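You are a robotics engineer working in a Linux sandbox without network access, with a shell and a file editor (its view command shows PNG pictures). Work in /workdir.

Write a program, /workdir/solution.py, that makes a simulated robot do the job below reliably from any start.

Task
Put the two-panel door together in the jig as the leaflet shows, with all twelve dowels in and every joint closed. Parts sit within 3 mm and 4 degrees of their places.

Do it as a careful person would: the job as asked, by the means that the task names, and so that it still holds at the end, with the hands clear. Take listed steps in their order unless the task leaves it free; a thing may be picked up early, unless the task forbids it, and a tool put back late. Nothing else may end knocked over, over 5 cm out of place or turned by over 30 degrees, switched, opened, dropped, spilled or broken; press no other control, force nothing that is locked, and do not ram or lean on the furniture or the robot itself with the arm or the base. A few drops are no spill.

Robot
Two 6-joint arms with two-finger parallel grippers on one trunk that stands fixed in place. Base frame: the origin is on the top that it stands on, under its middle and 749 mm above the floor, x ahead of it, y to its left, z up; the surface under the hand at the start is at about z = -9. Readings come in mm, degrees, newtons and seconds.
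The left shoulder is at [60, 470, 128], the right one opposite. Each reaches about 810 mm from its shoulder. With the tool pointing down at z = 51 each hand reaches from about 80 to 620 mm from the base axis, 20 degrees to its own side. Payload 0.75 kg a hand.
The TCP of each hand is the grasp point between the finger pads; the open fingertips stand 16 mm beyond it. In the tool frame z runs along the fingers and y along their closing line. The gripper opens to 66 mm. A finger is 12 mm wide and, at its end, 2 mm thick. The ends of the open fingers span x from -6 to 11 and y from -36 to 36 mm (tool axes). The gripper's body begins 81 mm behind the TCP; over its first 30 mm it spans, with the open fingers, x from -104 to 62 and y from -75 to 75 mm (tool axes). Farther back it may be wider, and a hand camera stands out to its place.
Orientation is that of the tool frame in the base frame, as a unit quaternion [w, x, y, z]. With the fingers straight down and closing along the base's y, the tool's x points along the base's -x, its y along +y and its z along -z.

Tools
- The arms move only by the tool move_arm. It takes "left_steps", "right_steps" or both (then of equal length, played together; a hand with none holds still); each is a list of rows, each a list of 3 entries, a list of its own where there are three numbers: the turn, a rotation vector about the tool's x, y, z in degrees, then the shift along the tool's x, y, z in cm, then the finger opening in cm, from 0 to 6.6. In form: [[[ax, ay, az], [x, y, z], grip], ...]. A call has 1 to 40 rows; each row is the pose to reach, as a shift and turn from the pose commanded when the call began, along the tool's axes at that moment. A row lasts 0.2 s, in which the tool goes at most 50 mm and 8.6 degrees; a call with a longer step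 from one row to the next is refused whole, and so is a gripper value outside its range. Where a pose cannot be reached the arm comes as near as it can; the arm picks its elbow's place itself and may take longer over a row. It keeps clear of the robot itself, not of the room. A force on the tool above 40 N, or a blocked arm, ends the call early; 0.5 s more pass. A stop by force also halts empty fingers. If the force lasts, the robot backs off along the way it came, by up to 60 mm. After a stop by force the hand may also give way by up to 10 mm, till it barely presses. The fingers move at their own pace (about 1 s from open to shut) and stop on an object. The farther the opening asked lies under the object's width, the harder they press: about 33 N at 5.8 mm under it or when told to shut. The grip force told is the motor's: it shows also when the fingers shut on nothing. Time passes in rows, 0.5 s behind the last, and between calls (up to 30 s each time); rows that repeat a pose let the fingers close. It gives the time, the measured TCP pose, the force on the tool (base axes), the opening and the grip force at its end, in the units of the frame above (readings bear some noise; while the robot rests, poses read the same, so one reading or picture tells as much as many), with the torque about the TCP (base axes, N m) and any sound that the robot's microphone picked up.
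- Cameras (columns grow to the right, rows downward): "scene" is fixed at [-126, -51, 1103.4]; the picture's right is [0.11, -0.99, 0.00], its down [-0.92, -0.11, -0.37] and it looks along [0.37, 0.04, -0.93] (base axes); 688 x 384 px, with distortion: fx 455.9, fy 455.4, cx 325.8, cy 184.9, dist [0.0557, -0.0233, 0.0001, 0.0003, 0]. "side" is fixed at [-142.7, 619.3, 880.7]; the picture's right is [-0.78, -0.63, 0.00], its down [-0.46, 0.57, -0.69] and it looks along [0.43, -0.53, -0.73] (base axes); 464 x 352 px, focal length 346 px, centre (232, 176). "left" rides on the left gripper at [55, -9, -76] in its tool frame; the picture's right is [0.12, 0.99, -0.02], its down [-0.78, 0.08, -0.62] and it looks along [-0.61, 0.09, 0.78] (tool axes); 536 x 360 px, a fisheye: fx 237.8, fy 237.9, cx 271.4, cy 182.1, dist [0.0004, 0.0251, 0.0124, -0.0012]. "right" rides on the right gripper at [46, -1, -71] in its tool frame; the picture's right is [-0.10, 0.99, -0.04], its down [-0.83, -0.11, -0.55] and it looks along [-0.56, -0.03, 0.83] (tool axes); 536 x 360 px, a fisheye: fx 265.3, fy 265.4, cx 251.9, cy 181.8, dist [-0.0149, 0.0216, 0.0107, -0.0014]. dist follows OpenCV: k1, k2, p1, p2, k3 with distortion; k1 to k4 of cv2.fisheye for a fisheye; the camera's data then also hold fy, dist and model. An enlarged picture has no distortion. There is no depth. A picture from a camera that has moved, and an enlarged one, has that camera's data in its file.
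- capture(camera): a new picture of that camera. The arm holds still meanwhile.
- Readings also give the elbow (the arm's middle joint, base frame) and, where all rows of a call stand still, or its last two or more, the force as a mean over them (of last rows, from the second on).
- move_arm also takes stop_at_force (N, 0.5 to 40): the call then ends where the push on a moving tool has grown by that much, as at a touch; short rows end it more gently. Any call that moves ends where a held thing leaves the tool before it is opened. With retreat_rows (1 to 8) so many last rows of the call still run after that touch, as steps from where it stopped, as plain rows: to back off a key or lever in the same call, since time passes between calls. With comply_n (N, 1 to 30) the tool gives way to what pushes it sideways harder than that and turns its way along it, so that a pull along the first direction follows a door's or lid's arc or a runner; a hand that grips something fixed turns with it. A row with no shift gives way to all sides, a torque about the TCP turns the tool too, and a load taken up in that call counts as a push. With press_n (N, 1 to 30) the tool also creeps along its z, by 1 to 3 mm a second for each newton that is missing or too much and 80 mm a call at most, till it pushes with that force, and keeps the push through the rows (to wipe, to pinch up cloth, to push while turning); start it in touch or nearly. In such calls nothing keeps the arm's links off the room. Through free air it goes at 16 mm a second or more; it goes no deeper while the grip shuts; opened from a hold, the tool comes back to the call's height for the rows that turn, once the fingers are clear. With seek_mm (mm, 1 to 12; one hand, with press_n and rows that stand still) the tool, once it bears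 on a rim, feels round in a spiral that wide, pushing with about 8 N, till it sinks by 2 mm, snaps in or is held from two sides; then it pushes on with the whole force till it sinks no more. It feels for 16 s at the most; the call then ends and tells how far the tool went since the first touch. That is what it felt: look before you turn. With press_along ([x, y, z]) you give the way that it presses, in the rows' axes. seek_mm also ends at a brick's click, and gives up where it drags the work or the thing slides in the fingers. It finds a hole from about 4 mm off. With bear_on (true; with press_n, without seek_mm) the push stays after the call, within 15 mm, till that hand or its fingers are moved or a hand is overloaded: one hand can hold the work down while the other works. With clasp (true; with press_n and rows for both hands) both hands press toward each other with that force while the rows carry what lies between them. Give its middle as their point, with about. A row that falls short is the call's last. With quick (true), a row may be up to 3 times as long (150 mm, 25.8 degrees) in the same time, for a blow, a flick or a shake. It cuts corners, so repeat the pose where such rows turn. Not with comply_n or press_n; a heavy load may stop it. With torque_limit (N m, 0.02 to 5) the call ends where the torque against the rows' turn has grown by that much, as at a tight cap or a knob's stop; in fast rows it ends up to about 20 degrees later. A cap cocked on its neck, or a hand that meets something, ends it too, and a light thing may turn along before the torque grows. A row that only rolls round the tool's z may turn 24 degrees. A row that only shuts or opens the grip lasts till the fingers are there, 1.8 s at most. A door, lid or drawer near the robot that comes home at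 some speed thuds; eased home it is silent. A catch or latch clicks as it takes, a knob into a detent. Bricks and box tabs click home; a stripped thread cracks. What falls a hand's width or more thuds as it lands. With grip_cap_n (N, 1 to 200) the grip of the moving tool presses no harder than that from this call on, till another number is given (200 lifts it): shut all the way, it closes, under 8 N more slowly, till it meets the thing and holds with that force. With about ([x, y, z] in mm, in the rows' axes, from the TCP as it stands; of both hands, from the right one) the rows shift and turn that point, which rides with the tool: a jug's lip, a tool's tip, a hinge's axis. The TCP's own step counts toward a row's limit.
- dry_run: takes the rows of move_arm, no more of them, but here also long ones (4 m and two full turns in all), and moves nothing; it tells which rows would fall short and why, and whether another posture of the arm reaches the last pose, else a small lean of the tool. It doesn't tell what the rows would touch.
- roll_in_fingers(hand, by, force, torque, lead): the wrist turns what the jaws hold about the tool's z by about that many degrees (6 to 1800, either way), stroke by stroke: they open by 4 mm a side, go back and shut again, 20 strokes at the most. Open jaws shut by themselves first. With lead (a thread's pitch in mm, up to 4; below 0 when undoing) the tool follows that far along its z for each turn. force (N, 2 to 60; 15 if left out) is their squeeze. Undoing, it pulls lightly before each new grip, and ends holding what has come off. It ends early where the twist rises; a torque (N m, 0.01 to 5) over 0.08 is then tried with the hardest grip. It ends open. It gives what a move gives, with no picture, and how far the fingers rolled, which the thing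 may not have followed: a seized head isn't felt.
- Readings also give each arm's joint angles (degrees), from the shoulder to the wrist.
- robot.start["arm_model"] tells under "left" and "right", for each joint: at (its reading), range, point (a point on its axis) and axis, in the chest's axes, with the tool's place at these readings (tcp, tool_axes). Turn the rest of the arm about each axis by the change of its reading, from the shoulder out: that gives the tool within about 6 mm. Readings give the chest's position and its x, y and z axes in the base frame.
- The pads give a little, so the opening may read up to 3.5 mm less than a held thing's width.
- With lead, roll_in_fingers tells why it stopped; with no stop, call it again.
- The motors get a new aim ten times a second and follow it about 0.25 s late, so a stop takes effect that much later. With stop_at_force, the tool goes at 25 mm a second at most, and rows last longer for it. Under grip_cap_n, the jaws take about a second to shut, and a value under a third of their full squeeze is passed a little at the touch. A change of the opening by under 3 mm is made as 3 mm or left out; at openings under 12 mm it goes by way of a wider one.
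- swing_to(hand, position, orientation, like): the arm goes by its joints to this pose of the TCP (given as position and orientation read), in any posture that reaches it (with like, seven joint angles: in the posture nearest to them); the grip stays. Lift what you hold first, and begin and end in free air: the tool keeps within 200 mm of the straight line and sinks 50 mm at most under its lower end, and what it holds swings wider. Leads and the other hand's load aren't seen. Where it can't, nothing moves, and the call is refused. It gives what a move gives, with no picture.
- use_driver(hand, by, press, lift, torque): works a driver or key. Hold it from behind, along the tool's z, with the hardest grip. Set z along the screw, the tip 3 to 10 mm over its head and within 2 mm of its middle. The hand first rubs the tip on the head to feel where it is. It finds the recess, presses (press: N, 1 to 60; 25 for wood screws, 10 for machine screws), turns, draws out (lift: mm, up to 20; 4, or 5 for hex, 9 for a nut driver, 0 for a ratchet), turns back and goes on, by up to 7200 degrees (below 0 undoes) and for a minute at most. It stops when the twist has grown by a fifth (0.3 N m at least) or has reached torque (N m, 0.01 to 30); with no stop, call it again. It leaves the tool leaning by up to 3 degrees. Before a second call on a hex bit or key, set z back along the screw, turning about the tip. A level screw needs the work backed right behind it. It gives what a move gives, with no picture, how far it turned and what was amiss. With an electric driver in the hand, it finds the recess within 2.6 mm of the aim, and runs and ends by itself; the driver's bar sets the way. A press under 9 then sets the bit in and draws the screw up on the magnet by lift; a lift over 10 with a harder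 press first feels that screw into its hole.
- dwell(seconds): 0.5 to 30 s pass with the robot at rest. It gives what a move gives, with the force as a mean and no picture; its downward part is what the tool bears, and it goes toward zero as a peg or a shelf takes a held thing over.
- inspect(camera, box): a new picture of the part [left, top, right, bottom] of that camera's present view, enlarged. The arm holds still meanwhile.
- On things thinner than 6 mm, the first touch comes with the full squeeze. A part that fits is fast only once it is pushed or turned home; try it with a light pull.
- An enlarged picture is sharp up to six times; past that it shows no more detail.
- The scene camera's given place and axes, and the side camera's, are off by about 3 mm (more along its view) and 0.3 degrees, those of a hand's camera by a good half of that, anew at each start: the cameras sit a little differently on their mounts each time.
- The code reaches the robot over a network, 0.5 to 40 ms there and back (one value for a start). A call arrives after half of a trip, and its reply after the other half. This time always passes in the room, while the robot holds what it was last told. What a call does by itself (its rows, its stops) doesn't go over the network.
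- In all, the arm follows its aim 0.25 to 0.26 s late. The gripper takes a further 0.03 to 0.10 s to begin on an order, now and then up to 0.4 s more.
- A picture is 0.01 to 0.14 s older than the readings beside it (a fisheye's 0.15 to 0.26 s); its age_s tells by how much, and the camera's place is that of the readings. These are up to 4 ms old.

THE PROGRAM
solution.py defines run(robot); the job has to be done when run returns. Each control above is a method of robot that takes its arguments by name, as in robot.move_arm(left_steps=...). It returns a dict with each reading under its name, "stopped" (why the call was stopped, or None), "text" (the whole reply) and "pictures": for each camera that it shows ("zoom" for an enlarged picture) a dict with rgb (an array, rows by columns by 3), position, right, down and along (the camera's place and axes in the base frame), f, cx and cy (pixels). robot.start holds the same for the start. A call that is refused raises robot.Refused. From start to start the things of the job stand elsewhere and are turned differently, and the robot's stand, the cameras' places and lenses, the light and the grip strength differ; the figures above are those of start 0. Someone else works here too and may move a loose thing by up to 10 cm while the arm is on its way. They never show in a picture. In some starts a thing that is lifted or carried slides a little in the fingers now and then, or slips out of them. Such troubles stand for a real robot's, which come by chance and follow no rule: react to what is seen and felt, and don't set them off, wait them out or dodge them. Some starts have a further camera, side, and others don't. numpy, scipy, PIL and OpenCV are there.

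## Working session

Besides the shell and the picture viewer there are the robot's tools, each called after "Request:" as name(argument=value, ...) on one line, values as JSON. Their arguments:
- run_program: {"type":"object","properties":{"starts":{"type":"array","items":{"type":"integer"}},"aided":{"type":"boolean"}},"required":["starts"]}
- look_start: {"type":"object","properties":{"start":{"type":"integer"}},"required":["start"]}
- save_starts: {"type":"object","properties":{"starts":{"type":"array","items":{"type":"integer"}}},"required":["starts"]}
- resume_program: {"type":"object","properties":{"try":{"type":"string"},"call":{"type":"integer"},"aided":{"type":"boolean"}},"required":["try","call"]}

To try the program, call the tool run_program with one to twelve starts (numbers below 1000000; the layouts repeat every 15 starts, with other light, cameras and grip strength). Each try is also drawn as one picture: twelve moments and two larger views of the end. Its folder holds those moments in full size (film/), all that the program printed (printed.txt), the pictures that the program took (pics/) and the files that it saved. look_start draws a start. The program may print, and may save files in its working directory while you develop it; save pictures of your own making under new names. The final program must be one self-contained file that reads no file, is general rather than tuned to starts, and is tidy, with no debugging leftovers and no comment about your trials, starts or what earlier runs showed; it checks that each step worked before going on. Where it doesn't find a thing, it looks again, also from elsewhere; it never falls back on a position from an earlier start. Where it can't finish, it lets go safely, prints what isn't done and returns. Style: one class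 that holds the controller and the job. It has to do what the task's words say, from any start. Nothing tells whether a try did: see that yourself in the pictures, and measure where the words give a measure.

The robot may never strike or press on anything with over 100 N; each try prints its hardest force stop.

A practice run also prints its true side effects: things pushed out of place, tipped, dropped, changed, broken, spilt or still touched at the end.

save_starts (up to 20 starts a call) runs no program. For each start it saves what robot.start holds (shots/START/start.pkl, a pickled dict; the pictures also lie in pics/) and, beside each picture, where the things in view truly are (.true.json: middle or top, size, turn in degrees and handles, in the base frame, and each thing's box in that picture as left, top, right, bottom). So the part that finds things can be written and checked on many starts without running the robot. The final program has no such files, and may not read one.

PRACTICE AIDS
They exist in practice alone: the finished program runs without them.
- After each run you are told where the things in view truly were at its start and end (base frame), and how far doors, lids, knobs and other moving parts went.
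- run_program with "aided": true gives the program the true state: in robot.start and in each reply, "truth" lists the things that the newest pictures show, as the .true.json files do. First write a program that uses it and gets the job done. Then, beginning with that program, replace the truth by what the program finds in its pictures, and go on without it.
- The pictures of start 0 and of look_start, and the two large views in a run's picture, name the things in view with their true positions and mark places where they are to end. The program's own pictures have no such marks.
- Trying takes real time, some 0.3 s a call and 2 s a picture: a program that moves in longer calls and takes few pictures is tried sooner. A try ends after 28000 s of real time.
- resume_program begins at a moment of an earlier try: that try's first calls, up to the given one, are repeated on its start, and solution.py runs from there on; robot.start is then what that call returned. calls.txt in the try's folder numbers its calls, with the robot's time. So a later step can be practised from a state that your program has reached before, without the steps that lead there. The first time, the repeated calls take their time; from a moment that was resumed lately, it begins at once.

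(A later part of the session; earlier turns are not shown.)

```bash
cd /workdir && head -c 29000 src/h_work.py
```

```text
    # ------------------------------------------------------------ fine moves

    @staticmethod
    def joints(arm, tool):
        q = joints_for(arm, tool, 7 * DEG)
        if q is None:
            raise RuntimeError(f"the {arm.name} hand cannot reach its aim")
        return q

    def glide(self, arm, tool, step=12):
        """Moves the tool along a straight line."""
        twist = twist_between(arm.tool.T, tool)
        shares = np.linspace(0, 1, int(np.linalg.norm(twist[:3]) / 10) + 2)[1:]
        self.follow(arm, [arm.q] + [self.joints(arm, twisted(arm.tool.T, twist * share)) for share in shares], step)

    def nudge(self, arm, tool, points, tolerance):
        """Corrects the resting arm till these points of the tool's frame are within the tolerance of their aim."""
        goal = self.joints(arm, tool)
        for attempt in range(12):
            error = (apply(arm.tool.T, points) - apply(tool, points)) * [1, 1, 0.5]
            if np.linalg.norm(error, axis=-1).max() < tolerance * (1 + 0.1 * attempt):
                return
            arm.bias = np.clip(arm.bias + 0.3 * (goal - arm.q), -0.6 * DEG, 0.6 * DEG)
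            self.play(arm, self.aims(arm, [goal]))

    def stir(self, arm, tool, heights, radius=0.0, push=0.0, wring=(0, 0, 0)):
        """Takes the tool through these heights over a pose while it circles, or turns to and fro once by wring.

        Gives how far from that pose the held part, or else the fingertips, end up.
        """
        point = arm.held.T[:3, 3] if arm.held else FINGERTIP
        centre, rows = apply(tool, point), []
        for row, height in enumerate(heights, 1):
            aside = rz(1.1 * row) @ EX * radius * (row < len(heights))
            turned = turn(np.multiply(wring, np.sin(2 * np.pi * row / len(heights))))
            rows.append(self.joints(arm, pose(turned, centre + aside + height * EZ) @ shift(*-centre) @ tool))
        arm.overloaded = self.play(arm, self.aims(arm, rows, -push * EZ))
        self.note("stir", arm, apply(arm.tool.T, point) - centre, push)
        return apply(arm.tool.T, point) - centre

    def strokes(self, arm, tool, most, enough, wring=(0, 0, 0), way=-1):
        """Moves the tool down (or up) to a pose with as much force as it takes; yields after each stroke."""
        left, force, steer = (tool[2, 3] - arm.tool.T[2, 3]) * way, 2.0, np.zeros(3)
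        while left > enough and force <= most:
            heights = way * (min(left + 1, 3.5) * np.r_[0.5, np.ones(11 if np.any(wring) else 1)] - left)
            offset = self.stir(arm, shift(*steer) @ tool, heights, 0, -way * force, wring) + steer
            before, left = left, -way * offset[2]
            if arm.overloaded or np.hypot(*offset[:2]) > 5:
                return
            force += min(1.5 + force / 4, 4.5) * (before - left < 1.5)
            steer = np.clip(steer - 0.5 * offset * [1, 1, 0], -6, 6)
            yield

    def drive(self, arm, tool, most, enough=0.5, **manner):
        """Makes strokes till they end. Gives the way that is left."""
        list(self.strokes(arm, tool, most, enough, **manner))
        return abs(tool[2, 3] - arm.tool.T[2, 3])

    @staticmethod
    def wring(arm):
        """The twist, with a little rocking, that frees a pinched dowel in a tight hole."""
        axes = arm.tool.T[:3, :3]
        return (axes[2, 2] ** 2 * 18 * EZ + 1.5 * np.cross(EZ, axes[:, 1])) * DEG

    def set_grip(self, arm, gap):
        if gap != arm.grip:
            arm.grip = gap
            self.play(arm, [arm.aim] * 2)

    # ------------------------------------------------------------ measuring

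    def around(self, middle, half):
        return middle + (np.array(list(itertools.product((-1, 1), repeat=3))) * half) @ self.jig.T[:3, :3].T

    def measure(self, views, free, reaches, only=None, seek=0.0):
        """Fits parts to the views, and with them the door's lean and the small errors that the arms have just here."""
        tools = [view.chain[0] for view in views] + [arm.tool for arm in self.arms if arm.held]
        free = list({id(tool): (tool, spread(0.7, 0.12), tool.T) for tool in tools}.values()) + list(free)
        if self.steps[0].done:
            free.append((self.door, spread([0.6, 0.2, 0.2], [0.5, 0.03, 0.06]), self.jig.T @ shift(z=JIG_FLOOR * self.scale)))
        for view in views if seek else []:
            slips = twist_grid(spread([seek, seek, 0], 0), 0.5, 1) @ carried(view.chain[1].T).T
            search([self.staged(view)], view.chain[0], slips, 3, only)
        fit([self.staged(view) for view in views], free, reaches, only)
        for arm in self.arms:
            arm.base = arm.tool.T @ inv(links(arm, arm.q).tool) @ arm.base

    def settle(self, views, part, doubt, twists, others=(), guesses=()):
        """Fits a part from where it is thought to be and from the best of many twists. Gives how well it then agrees."""
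        self.measure(views, others, (10, 8, 4, 2), [other for other in self.parts if other is not part], 4)
        start, trials = part.T, []
        for guess, candidates in [(start, twists[:1]), (start, twists)] + [(guess, twists) for guess in guesses]:
            part.T = guess
            search(views, part, candidates, 4, [part])
            fit(views, [(part, doubt)], (12, 6, 3), [part])
            trials.append((agreement(views, part) - 0.04 * (len(candidates) > 1), part.T))
        part.T = max(trials, key=lambda trial: trial[0])[1]
        self.measure(views, [(part, doubt)] + list(others), (4, 2))
        self.note("settled", views, part, start, trials)
        return agreement(views, part)

    def settle_in_hand(self, views, part, others=()):
        """Fits a held part, which may have slid between the pads or pivoted about them."""
        to_part = carried(inv(part.T) @ shift(*PAD))
        step, angle = (0.5, 1.5 * DEG) if part.kind == "dowel" else (1.0, 0.4 * DEG)
        twists = twist_grid(spread([9 * step, 0, 9 * step], [0, 12, 0]), step, angle)
        return self.settle(views, part, to_part * spread([2, 0.4, 2], [1, 3, 1]), twists @ to_part.T, others)

    def own_view(self, arm, part):
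        if part.kind == "dowel":
            return self.look(arm, self.around(self.where(part)[:3, 3] - 8 * EZ, [20, 20, 28]), 110)
        return self.look_ahead(arm)

    def watch(self, arm, points, before, extra):
        """Looks at points with the free hand, across the earlier lines of sight."""
        middle, ways = points.mean(axis=0), []
        sights = [unit(chained(view.chain)[:3, 3] - middle) for view in before]
        for bearing, rise in itertools.product(range(0, 360, 15), (12, 25, 40)):
            way = rz(bearing * DEG) @ ry(-rise * DEG) @ EX
            alike = max([0.0] + [abs(way @ sight) for sight in sights])
            ways.append((way, ((rise - 22) / 30) ** 2 + 3 * alike ** 4 + 1.5 * (way @ self.jig.T[:3, 0]) ** 8))
        q = self.viewpoint(arm, points, ways, (150, 220, 300, 400), extra)
        if q is None:
            return []
        self.set_grip(arm, WIDE_OPEN)
        self.travel(arm, q)
        return [self.look(arm, points, 90)]

    # ------------------------------------------------------------ taking and passing parts

    def close_on(self, arm, part, grasp):
        """Shuts the fingers that stand round a part and counts it as held."""
        frame = self.where(part)
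        self.nudge(arm, frame @ grasp.T, PAD, 0.7 if part.kind == "dowel" else 1.2)
        self.set_grip(arm, 0.0)
        if not max(grasp.width - 4, 1.5) < arm.gap < grasp.width + 2:
            raise RuntimeError(f"the {part.kind} is not in the fingers")
        self.adopt(arm, part, self.where(part))
        arm.width = grasp.width

    def adopt(self, arm, part, frame):
        """Counts a part as held; the pads have centred and squared it."""
        in_hand = inv(arm.tool.T) @ frame
        across = in_hand[1, :3] * [1, 1, 0] if part.kind == "dowel" else np.round(in_hand[1, :3])
        in_hand = pose(turn(np.cross(in_hand[:3, :3] @ unit(across), EY))) @ in_hand
        in_hand[1, 3] = 0
        if part.holder:
            part.holder.held = None
        part.T, part.holder, arm.held = in_hand, arm, part

    def take(self, arm, part, grasp):
        """Comes down on a part, with a last look at it, and shuts the fingers."""
        self.set_grip(arm, opened(grasp.width))
        self.travel(arm, self.joints(arm, shift(z=STANDOFF) @ self.where(part) @ grasp.T))
        twists = twist_grid(resting_spread(part.T, 5, 0, 0, 0), 0.5, 1)
        if self.settle([self.own_view(arm, part)], part, resting_spread(part.T, 2, 0.7, 1.5, 1), twists) < 0.45:
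            raise RuntimeError(f"the {part.kind} is not where it was")
        self.glide(arm, shift(z=16) @ self.where(part) @ grasp.T)
        self.glide(arm, self.where(part) @ grasp.T, 6)
        self.close_on(arm, part, grasp)

    def pick(self, arm, part, grasp):
        self.take(arm, part, grasp)
        start = arm.tool.T
        if part.kind == "dowel":
            self.glide(arm, shift(z=8) @ start, 4)
            if arm.tool.T[2, 3] < start[2, 3] + 4 and self.drive(arm, shift(z=16) @ start, 20, 1, wring=self.wring(arm), way=1) > 5:
                raise RuntimeError("the dowel does not come out")
        self.glide(arm, shift(z=STANDOFF) @ start, 8)

    def let_go(self, arm, seat=None):
        """Opens the fingers without strain in the arm and draws the hand back."""
        part = arm.held
        self.play(arm, self.aims(arm, [arm.q]))
        frame = self.where(part)
        part.holder, part.seat, arm.held = None, seat, None
        part.T = inv(chained(self.chain_of(part)[:-1])) @ frame
        self.set_grip(arm, opened(arm.width))
        upward = part.kind == "dowel" or not seat
        self.glide(arm, shift(z=30) @ arm.tool.T if upward else arm.tool.T @ shift(z=-STANDOFF))

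    def set_aside(self, part):
        """Lays a stile down so far from the jig that a hand can take it even when the door stands."""
        lying = inv(self.jig.T) @ part.T
        goal = self.jig.T @ pose(np.round(lying[:3, :3]), (lying[0, 3], np.copysign(ASIDE, lying[1, 3]), 9 * self.scale))
        hold = self.hold_for(part, goal)
        self.take(hold.arm, part, hold.grasp)
        self.glide(hold.arm, shift(z=8) @ hold.arm.tool.T, 5)
        self.glide(hold.arm, shift(z=8) @ goal @ inv(part.T), 6)
        self.drive(hold.arm, goal @ inv(part.T), 2)
        self.let_go(hold.arm)

    def hand_over(self, part, take, frame):
        giver, taker = part.holder, self.other(part.holder)
        self.travel(giver, self.joints(giver, frame @ inv(part.T)))
        self.set_grip(taker, opened(take.width))
        self.travel(taker, self.joints(taker, self.where(part) @ take.T @ shift(z=-STANDOFF)))
        if self.settle_in_hand([self.own_view(arm, part) for arm in self.arms], part) < 0.45:
            raise RuntimeError(f"the {part.kind} has shifted in the fingers")
        self.glide(taker, self.where(part) @ take.T @ shift(z=-30))
        self.glide(taker, self.where(part) @ take.T, 8)
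        self.close_on(taker, part, take)
        self.set_grip(giver, opened(giver.width))
        self.glide(giver, giver.tool.T @ shift(z=-STANDOFF))

    # ------------------------------------------------------------ fitting parts

    def mates(self, seat):
        """The filled seats that a seat's part will touch, but for the bottom stile."""
        return [other for other in self.steps[1:] if other.part and other is not seat
                and (np.abs(other.T - seat.T)[:3, 3] < (HALVES[seat.kind] + HALVES[other.kind]) * self.scale + 1).all()]

    def play_round(self, seat):
        """How far the finished parts round a seat may lean and shift in their joints, for a fit."""
        near = {id(other): other for mate in self.mates(seat) for other in [mate] + self.mates(mate) if other is not seat}
        free = []
        for other in near.values():
            foot = carried(shift(other.T[0, 3], 0, 2 * STILE[2] * self.scale))
            if other.kind == "dowel":
                free.append((other.part, spread([0.15, 0.15, 1], [1.5, 1.5, 0]), other.T))
            else:
                free.append((other.sway, foot * spread([1.2 if other.kind == "panel" else 0.25, 0.25, 0.3], 0.6), np.eye(4)))
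        return free

    def mouth(self, seat, height):
        """A seat's pose for a part that is still this high: it follows the tops of its mates as they lean."""
        level = seat.T[2, 3] - HALVES[seat.kind][2] * self.scale + seat.depth
        mates = [mate for mate in self.mates(seat) if mate.kind == "dowel" or seat.kind != "stile"]
        if not mates:
            return seat.T
        spots = np.array([((seat if seat.kind == "dowel" else mate).T[0, 3], 0, level) for mate in mates])
        moves = np.array([apply(mate.sway.T @ mate.part.T @ inv(mate.T), spot) for mate, spot in zip(mates, spots)]) - spots
        moves *= np.clip(height / seat.depth, 0, 1) if seat.T[2, 3] < 150 else 1
        levers = spots[:, 0] - seat.T[0, 3]
        yaw = levers @ moves[:, 1] / (levers @ levers + 100)
        return pose(rz(yaw) @ seat.T[:3, :3], seat.T[:3, 3] + moves.mean(axis=0))

    def over(self, seat, part, height):
        """The tool's pose when it holds its part at this height over a seat."""
        return shift(z=height) @ self.door.T @ self.mouth(seat, height) @ inv(part.T)

    def joint_views(self, seat, arm, height, extra=()):
        """Pictures, from two sides, of the foot of a part at this height over its seat and of what it goes onto."""
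        half = HALVES[seat.kind] * self.scale
        foot = seat.T[:3, 3] + EZ * (height - half[2])
        spots = [self.around(apply(self.door.T, foot), [half[0] + 15, 10, 25])] * 2
        if seat.kind == "stile":
            places = (0.9, -0.9) if seat is self.steps[0] else (0.9, 0.9, 0, -0.9, -0.9)
            spots = [self.around(apply(self.door.T, foot + EX * x * half[0]), [40, 10, 30]) for x in places]
            spots.sort(key=lambda spot: abs(spot[0, 1] - np.copysign(500, self.other(arm).tool.T[1, 3])))
        views = [self.own_view(arm, seat.part or arm.held)]
        for spot in spots:
            views += self.watch(self.other(arm), spot, views[-1:], extra)
        return views

    def feet(self, part, seat):
        """The two ends of the edge of a part that goes in first, in the part's frame."""
        return np.array([(-1, 0, -seat.T[2, 2]), (1, 0, -seat.T[2, 2])]) * HALVES[part.kind] * self.scale

    def feel_in(self, part, seat, radius):
        """Feels for the way in with a held part. Tells whether it sank."""
        arm, rim = part.holder, self.over(seat, part, seat.depth)
        self.glide(arm, shift(z=2.5) @ rim, 5)
        self.nudge(arm, shift(z=2.5) @ rim, apply(part.T, self.feet(part, seat)), 0.7)
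        height = self.stir(arm, rim, np.r_[np.linspace(1, -2.5, 11), -3.5, -4.5], radius)[2]
        for push in (1, 3, 6):
            if -3 < height < -0.3:
                height = self.stir(arm, rim, np.full(7, -5.0), 1.0, push)[2]
        return height <= (-2.2 if part.kind == "stile" else -2.8)

    def put(self, part, seat):
        """Lines a held part up over its seat, starts it into its joint and pushes it in."""
        arm = part.holder
        grasp = Rec(T=inv(part.T), width=arm.width, cost=0)
        part.T = part.T @ inv(self.set_down(arm, part.kind, grasp, seat, self.obstacles(arm, alone=True))[1])
        self.travel(arm, self.joints(arm, self.over(seat, part, seat.depth + HOVER)))
        path = arm_bodies(arm, self.joints(arm, self.over(seat, part, 0)), arm.gap)
        for attempt in range(7):
            if self.settle_in_hand(self.joint_views(seat, arm, seat.depth + 6, path), part, self.play_round(seat)) < 0.45:
                raise RuntimeError(f"the {part.kind} has shifted in the fingers")
            feet = self.feet(part, seat)
            heights = (apply(self.where(part), feet) - apply(self.door.T @ seat.T, feet))[:, 2]
            self.note("feet", heights - seat.depth)
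            if heights.max() < seat.depth - 1.4:
                return self.push_in(part, seat)
            if not any(self.feel_in(part, seat, radius + 0.15 * attempt) for radius in (0.5, 0.9)):
                self.glide(arm, self.over(seat, part, seat.depth + 5), 5)
            elif part.kind == "dowel":
                return self.push_in(part, seat)
        raise RuntimeError(f"the {part.kind} does not go in")

    def push_in(self, part, seat):
        """Pushes a started part as far as the fingers can and lets go."""
        arm = part.holder
        if part.kind == "panel":
            self.glide(arm, self.over(seat, part, 8), 6)
        if part.kind == "dowel":
            self.drive(arm, self.over(seat, part, 0), 13, 1.0, wring=self.wring(arm))
        else:
            self.drive(arm, self.over(seat, part, 0), 10, 1.0)
        seat.part = part
        self.let_go(arm, seat)

    def tamping_pose(self, arms, point, part):
        """The arm and tool pose that best set the shut fingertips on a point of a part from above."""
        options = []
        for arm in arms:
            boxes = self.obstacles(arm, skip=[part], alone=True)
            for tilt in np.array([0, 10, -10, 20, -20, 30, -30, 40, -40]) * DEG:
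                tip = FINGERTIP - EX * 4.5 * np.sign(tilt)
                tools = [pose(rz(yaw) @ DOWN @ ry(tilt), point) @ shift(*-tip) for yaw in np.arange(12) * np.pi / 6]
                cost, index = self.cheapest(arm, tools, 0, 25, boxes)
                cost += 2 * abs(tilt) + np.linalg.norm(arm.tool.T[:3, 3] - point) / 1500
                options.append(Rec(cost=cost, arm=arm, tool=tools[index], tip=tip))
        if all(option.cost == np.inf for option in options):
            raise RuntimeError(f"no hand can press on the {part.kind}")
        return min(options, key=lambda option: option.cost)

    def crowns(self, seat):
        """The spots on a placed part's top on which to press, in the part's frame."""
        places = (0.75, -0.75) if seat.kind == "stile" else (0,)
        return np.array([(x, 0, seat.T[2, 2]) for x in places]) * HALVES[seat.kind] * self.scale

    def tamp(self, seat):
        """Presses a placed part down with shut fingers; a stile takes a hand at each end."""
        spots = self.crowns(seat)
        points, goals = apply(self.where(seat.part), spots), apply(self.jig.T @ shift(z=JIG_FLOOR * self.scale) @ seat.T, spots)
        choices = [self.arms] if len(spots) == 1 else [[arm] for arm in self.arms]
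        presses = [self.tamping_pose(arms, point, seat.part) for arms, point in zip(choices, points)]
        for press in presses:
            self.set_grip(press.arm, 0.0)
            self.travel(press.arm, self.joints(press.arm, shift(z=20) @ press.tool))
            self.measure([self.own_view(press.arm, seat.part)], [], (10, 8, 4, 2), seek=3)
        for press in presses:
            self.glide(press.arm, shift(z=3) @ press.tool, 6)
            self.nudge(press.arm, shift(z=3) @ press.tool, press.tip, 0.8)
            self.stir(press.arm, press.tool, [1, -1, -2])
        list(itertools.zip_longest(*[self.strokes(press.arm, shift(*goal - point - EZ) @ press.tool, 32, 0.8)
                                     for press, point, goal in zip(presses, points, goals)]))
        for share in (0.4, 0.0)[-len(presses):]:
            for press in presses:
                self.play(press.arm, self.aims(press.arm, [press.arm.q], -25 * share * EZ))
        for press in presses:
            self.glide(press.arm, shift(z=25) @ press.arm.tool.T)

    def standing(self, seat):
        """Looks at a placed part from two sides. Gives how high it still stands over its place."""
        part = seat.part
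        arm = min(self.arms, key=lambda arm: np.linalg.norm(arm.tool.T[:3, 3] - self.where(part)[:3, 3]))
        views = self.joint_views(seat, arm, seat.depth + 6)
        to_part = carried(inv(seat.T) @ shift(*seat.T[:3, 3] - 12 * EZ))
        guesses = [shift(z=height) @ seat.T for height in np.arange(0, min(seat.depth, 20), 4)]
        if part.kind == "dowel":
            twists, doubt = twist_grid(spread([0, 0, 2], [12, 12, 0]), 0.5, 1.5 * DEG), spread([0.5, 0.5, 2], [3, 3, 0])
        else:
            twists, doubt = twist_grid(spread([1.4, 2.8, 2.1], [0, 2.4, 0]), 0.7, 0.2 * DEG), spread([1, 1, 2], 1)
        fits = self.settle(views, part, doubt, twists @ to_part.T, self.play_round(seat), guesses)
        errors = apply(part.T, self.crowns(seat)) - apply(seat.T, self.crowns(seat))
        self.note("standing", errors)
        if fits < 0.45 or np.abs(errors[:, :2]).max() > 12:
            raise RuntimeError(f"the {part.kind} does not stand in its place")
        return errors[:, 2].max()

    def press_home(self, seat):
        """Looks how far a placed part is in and, if need be, presses it on."""
        height = self.standing(seat)
        if height < (1.7 if seat.kind == "dowel" else 0.8):
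            seat.done = True
        elif seat.kind == "dowel" and seat.depth - height < 10.5:
            hold = self.hold_for(seat.part, self.door.T @ seat.T)
            self.take(hold.arm, seat.part, hold.grasp)
            self.push_in(seat.part, seat)
        else:
            self.tamp(seat)

    def off_jig(self, part):
        return abs(apply(inv(self.jig.T), part.T[:3, 3])[1])

    def advance(self, seat):
        """Makes the next move toward filling a seat."""
        if seat.part:
            return self.press_home(seat)
        held = [arm.held for arm in self.arms if arm.held]
        stiles = sorted(self.loose("stile"), key=self.off_jig)
        if not held and len(stiles) == 1 and self.off_jig(stiles[0]) < ASIDE - 8:
            return self.set_aside(stiles[0])
        for part in held or (stiles if seat.kind == "stile" else self.loose(seat.kind)):
            plan = self.plan(part, seat)
            if plan and not held:
                return self.pick(plan.start.arm, part, plan.start.grasp)
            if plan:
                return self.hand_over(part, plan.take, plan.frame) if plan.take else self.put(part, seat)
        raise RuntimeError(f"no grasp gets the {seat.kind} to its place")
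```

```bash
cd /workdir && tail -c +29001 src/h_work.py; cat dev/build.sh; ls dev
```

```text
#!/bin/bash
cd /workdir; cat src/[a-y]*.py dev/tail_common.py dev/tail_$1.py > solution.py; shift; for l in "$@"; do echo "$l" >> solution.py; done; python3 -m py_compile solution.py
ba.py
build.sh
ed.py
expA.py
fake.py
geo.py
kin.py
lib.py
m.py
ortho.py
p1.py
plot.py
raw.py
s.sh
servo.py
servo2.py
survey.py
t1.py
t2.py
t3.py
t4.py
t4b.py
t5.py
t6.py
t7.py
t8.py
t8b.py
t8c.py
t9.py
tail_common.py
tail_job.py
tail_servo.py
tail_stock.py
```

```bash
cd /workdir && cat src/a_geom.py src/b_shapes.py
```

```text
"""Dry-fits the two-panel door in its jig: stile, six dowels, three rails, two panels, six dowels, stile.

Lengths are in mm and angles in radians. A pose is a 4 x 4 matrix; a twist is (shift, rotation vector).
"""
import functools
import itertools
from types import SimpleNamespace as Rec

import cv2
import numpy as np
from scipy.linalg import block_diag
from scipy.spatial import ConvexHull
from scipy.spatial.transform import Rotation

DEG = np.pi / 180
EX, EY, EZ = np.eye(3)
DOWN = np.diag([-1.0, 1.0, -1.0])


# ---------------------------------------------------------------- poses

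def turn(vector):
    return cv2.Rodrigues(np.asarray(vector, float))[0]


def rx(angle):
    return turn(EX * angle)


def ry(angle):
    return turn(EY * angle)


def rz(angle):
    return turn(EZ * angle)


def pose(rotation=None, position=(0, 0, 0)):
    out = np.eye(4)
    if rotation is not None:
        out[:3, :3] = rotation
    out[:3, 3] = position
    return out


def shift(x=0.0, y=0.0, z=0.0):
    return pose(None, (x, y, z))


def inv(frame):
    return pose(frame[:3, :3].T, -frame[:3, :3].T @ frame[:3, 3])


def apply(frame, points):
    return np.asarray(points, float) @ frame[:3, :3].T + frame[:3, 3]


def twisted(frame, twist):
    return frame @ pose(turn(twist[3:]), twist[:3])


def twist_between(start, end):
    step = inv(start) @ end
    return np.r_[step[:3, 3], Rotation.from_matrix(step[:3, :3]).as_rotvec()]


def offset_between(start, end):
    """The shift and turn from one pose to another in base axes."""
    return np.r_[end[:3, 3] - start[:3, 3], start[:3, :3] @ twist_between(start, end)[3:]]


def unit(vector):
    return vector / np.maximum(np.linalg.norm(vector, axis=-1, keepdims=True), 1e-9)


def cross_matrix(v):
    return np.array([[0, -v[2], v[1]], [v[2], 0, -v[0]], [-v[1], v[0], 0.0]])


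def carried(frame):
    """Turns a twist of this frame into the same motion as a twist of its parent."""
    axes = frame[:3, :3]
    return np.block([[axes, cross_matrix(frame[:3, 3]) @ axes], [np.zeros((3, 3)), axes]])


def levelled(frame):
    return pose(rz(np.arctan2(frame[1, 0], frame[0, 0])), frame[:3, 3])


def spread(mm, degrees):
    """Standard deviations of a twist."""
    return np.r_[np.ones(3) * mm, np.ones(3) * np.asarray(degrees) * DEG]


def node(frame):
    """A pose that pictures may correct."""
    return Rec(T=np.array(frame, float))


def chained(chain):
    out = np.eye(4)
    for link in chain:
        out = out @ link.T
    return out


# ---------------------------------------------------------------- shapes

# Nominal half sizes of the parts as they stand in the door: x along the jig, y through the door, z up.
STILE = np.array([200, 6, 21.0])
RAIL = np.array([21, 6, 90.0])
PANEL = np.array([72.5, 2.5, 94])
DOWEL = np.array([3, 3, 17.5])
HALVES = dict(stile=STILE, rail=RAIL, twin=RAIL, panel=PANEL, dowel=DOWEL)
WEIGHTS = dict(stile=1.1, rail=0.5, twin=0.5, panel=0.75, dowel=0.0)
HOLES = (10, 169, 189)
BORE, GROOVE, GROOVE_DEPTH = 3.1, 2.75, 5.0
RAIL_HOLE = 21.0
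JIG_FLOOR, JIG_TOP = 8.0, 30.0


def solid(corners):
    corners = np.asarray(corners, float)
    middle = (corners.min(axis=0) + corners.max(axis=0)) / 2
    planes = np.unique(ConvexHull(corners).equations.round(5), axis=0)
    half = corners.max(axis=0) - middle
    return Rec(corners=corners, planes=planes, middle=middle, half=half, radius=np.linalg.norm(half))


def block(low, high):
    return solid(list(itertools.product(*zip(low, high))))


def line(start, end, face, other=None):
    """Points along an edge, each with the edge's direction and the normals of the faces that meet there."""
    start, end = np.array(start, float), np.array(end, float)
    length = np.linalg.norm(end - start)
    count = max(int(length / 2), 2)
    out = np.zeros((count, 4, 3))
    out[:, 0] = start + (end - start) * ((np.arange(count) + 0.75) / (count + 0.5))[:, None]
    out[:, 1:] = (end - start) / length, face, face if other is None else other
    return out


def block_edges(low, high):
    bounds, out = np.array([low, high], float), []
    for axis in range(3):
        a, b = (axis + 1) % 3, (axis + 2) % 3
        for i, j in itertools.product((0, 1), repeat=2):
            ends = bounds.copy()
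            ends[:, a], ends[:, b] = bounds[i, a], bounds[j, b]
            out.append(line(*ends, np.eye(3)[a] * (2 * i - 1), np.eye(3)[b] * (2 * j - 1)))
    return out


def hull_edges(body):
    """The edges of a convex solid."""
    on = np.abs(body.corners @ body.planes[:, :3].T + body.planes[:, 3]) < 0.01
    out = []
    for i, j in itertools.combinations(range(len(on)), 2):
        shared = np.flatnonzero(on[i] & on[j])
        if len(shared) == 2:
            out.append(line(body.corners[i], body.corners[j], *body.planes[shared, :3]))
    return out


def ring(centre, radius, up=1):
    """A hole's rim in a face across z, as four arcs."""
    angles = (np.arange(24) - 2.5) * np.pi / 12
    out = np.zeros((24, 4, 3))
    out[:, 0] = np.c_[np.cos(angles), np.sin(angles), 0 * angles] * radius + centre
    out[:, 1] = np.c_[-np.sin(angles), np.cos(angles), 0 * angles]
    out[:, 2:] = EZ * up
    return list(out.reshape(4, 6, 4, 3))


def rod_outline(rod, eye):
    """The silhouette of a dowel that stands along z: its two sides and its chamfered ends."""
    sight = eye - rod.middle
    toward = unit(sight * [1, 1, 0])
    side = np.cross(EZ, toward)
    heights = np.linspace(-1, 1, 21)[:, None] * (rod.half - rod.taper - 0.5) * EZ
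    points = [rod.middle + heights + sign * side * rod.radius for sign in (-1, 1)]
    ways = [np.tile(EZ, (21, 1))] * 2
    angles = np.linspace(-0.9, 0.9, 7)[:, None]
    for end in (-1, 1):
        slope = (sight[2] * end - rod.half) / max(np.linalg.norm(sight[:2]), 1e-6)
        outward = -toward * np.sign(slope)
        tip_shows = abs(slope) * (rod.radius - rod.tip) < rod.taper
        radius, height = (rod.tip, rod.half) if tip_shows else (rod.radius, rod.half - rod.taper)
        points.append(rod.middle + end * height * EZ + radius * (np.cos(angles) * outward + np.sin(angles) * side))
        ways.append(np.cos(angles) * side - np.sin(angles) * outward)
    return np.concatenate(points), np.concatenate(ways), np.repeat(np.arange(4), [21, 21, 7, 7])


def make_shape(solids, edges=(), rods=(), blunt=False):
    edges = list(edges)
    return Rec(solids=solids, half=solids[0].half, rods=list(rods), blunt=blunt,
               edges=np.concatenate(edges) if edges else np.zeros((0, 4, 3)),
               lines=np.repeat(np.arange(len(edges)), [len(edge) for edge in edges]).astype(np.int64))


def plain_shape(half, marks=(), foot=False, rods=()):
    """A box about its middle or, with foot, standing on its origin."""
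    low, high = -np.array(half, float), np.array(half, float)
    if foot:
        low[2], high[2] = 0, 2 * high[2]
    return make_shape([block(low, high)], block_edges(low, high) + list(marks), rods)


def stile_shape(k):
    half, marks = STILE * k, []
    for side in (-1, 1):
        marks += [arc for x in HOLES for arc in ring((side * x * k, 0, half[2]), BORE * k)]
        corners = [(side * x * k, y * GROOVE * k, half[2]) for x, y in ((16, -1), (163, -1), (163, 1), (16, 1))]
        marks += [line(corners[i - 1], corners[i], EZ) for i in range(4)]
    return plain_shape(half, marks)


def rail_shape(k, grooved):
    (x, _, z), lip, floor = RAIL * k, GROOVE * k, (RAIL[0] - GROOVE_DEPTH) * k
    edges = block_edges(-RAIL * k, RAIL * k)
    for side in grooved:
        edges = [edge[(edge[:, 0, 0] * side < floor) | (np.abs(edge[:, 0, 1]) > lip)] for edge in edges]
        edges += [line((side * x, y, -z), (side * x, y, z), side * EX) for y in (-lip, lip)]
        for end in (-1, 1):
            notch = [(side * a, b, end * z) for a, b in ((x, -lip), (floor, -lip), (floor, lip), (x, lip))]
            edges += [line(notch[i], notch[i + 1], end * EZ) for i in range(3)]
    for side, end in itertools.product((-1, 1), repeat=2):
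        edges += ring((side * HOLES[0] * k, 0, end * z), BORE * k, end)
    return make_shape([block(-RAIL * k, RAIL * k)], edges)


def panel_shape(k):
    """A board with chamfered edges, of which only the silhouette is sharp."""
    signs = np.array(list(itertools.product((-1, 1), repeat=3)))
    hull = solid(np.r_[signs * (PANEL - [2, 0, 2]), signs * (PANEL - [0, 1.1, 0])] * k)
    shape = make_shape([hull], hull_edges(hull), blunt=True)
    hull.corners = signs * PANEL * k
    return shape


def jig_shape(k):
    """A base with two chamfered cheeks and a stop at each end."""
    solids = [block(np.array([-224.5, -34.5, 0]) * k, np.array([224.5, 34.5, JIG_FLOOR]) * k)]
    for a in (-1, 1):
        section = [(0, JIG_FLOOR), (20, JIG_FLOOR), (20, JIG_TOP), (2, JIG_TOP), (0, JIG_TOP - 5)]
        solids.append(solid(k * np.array([(a * (200.75 + 1.05 * d), y, z) for y in (-26, 26) for d, z in section])))
        for b in (-1, 1):
            solids.append(solid(k * np.array([(a * x, b * (6.2 + d), z) for x in (118, 198) for d, z in section])))
    return make_shape(solids, [edge for body in solids for edge in hull_edges(body)])


def dowel_seats(k):
    return [np.array([30 * (2.5 - i), 17 * row, 22.5]) * k for row in (1, -1) for i in range(6)]


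def kit_shapes(k):
    """The shapes of a kit that is k times the nominal size. Planks and slats are stiles and rails seen from afar."""
    def rod(middle):
        return Rec(middle=middle, half=DOWEL[2] * k, radius=DOWEL[0] * k, tip=1.8 * k, taper=2.0 * k)

    tray = np.array([91.8, 32, 9]) * k
    return dict(jig=jig_shape(k), plank=plain_shape(STILE * k), stile=stile_shape(k), slat=plain_shape(RAIL * k),
                rail=rail_shape(k, [1]), twin=rail_shape(k, [-1, 1]), panel=panel_shape(k),
                dowel=make_shape([block(-DOWEL * k * [0.7, 0.7, 0.9], DOWEL * k * [0.7, 0.7, 0.9])], [], [rod(np.zeros(3))]),
                stock=plain_shape(tray, foot=True, rods=[rod(seat) for seat in dowel_seats(k)]),
                tray=plain_shape(tray, foot=True), rack=plain_shape(np.array([85, 50, 14]) * k, foot=True))
```

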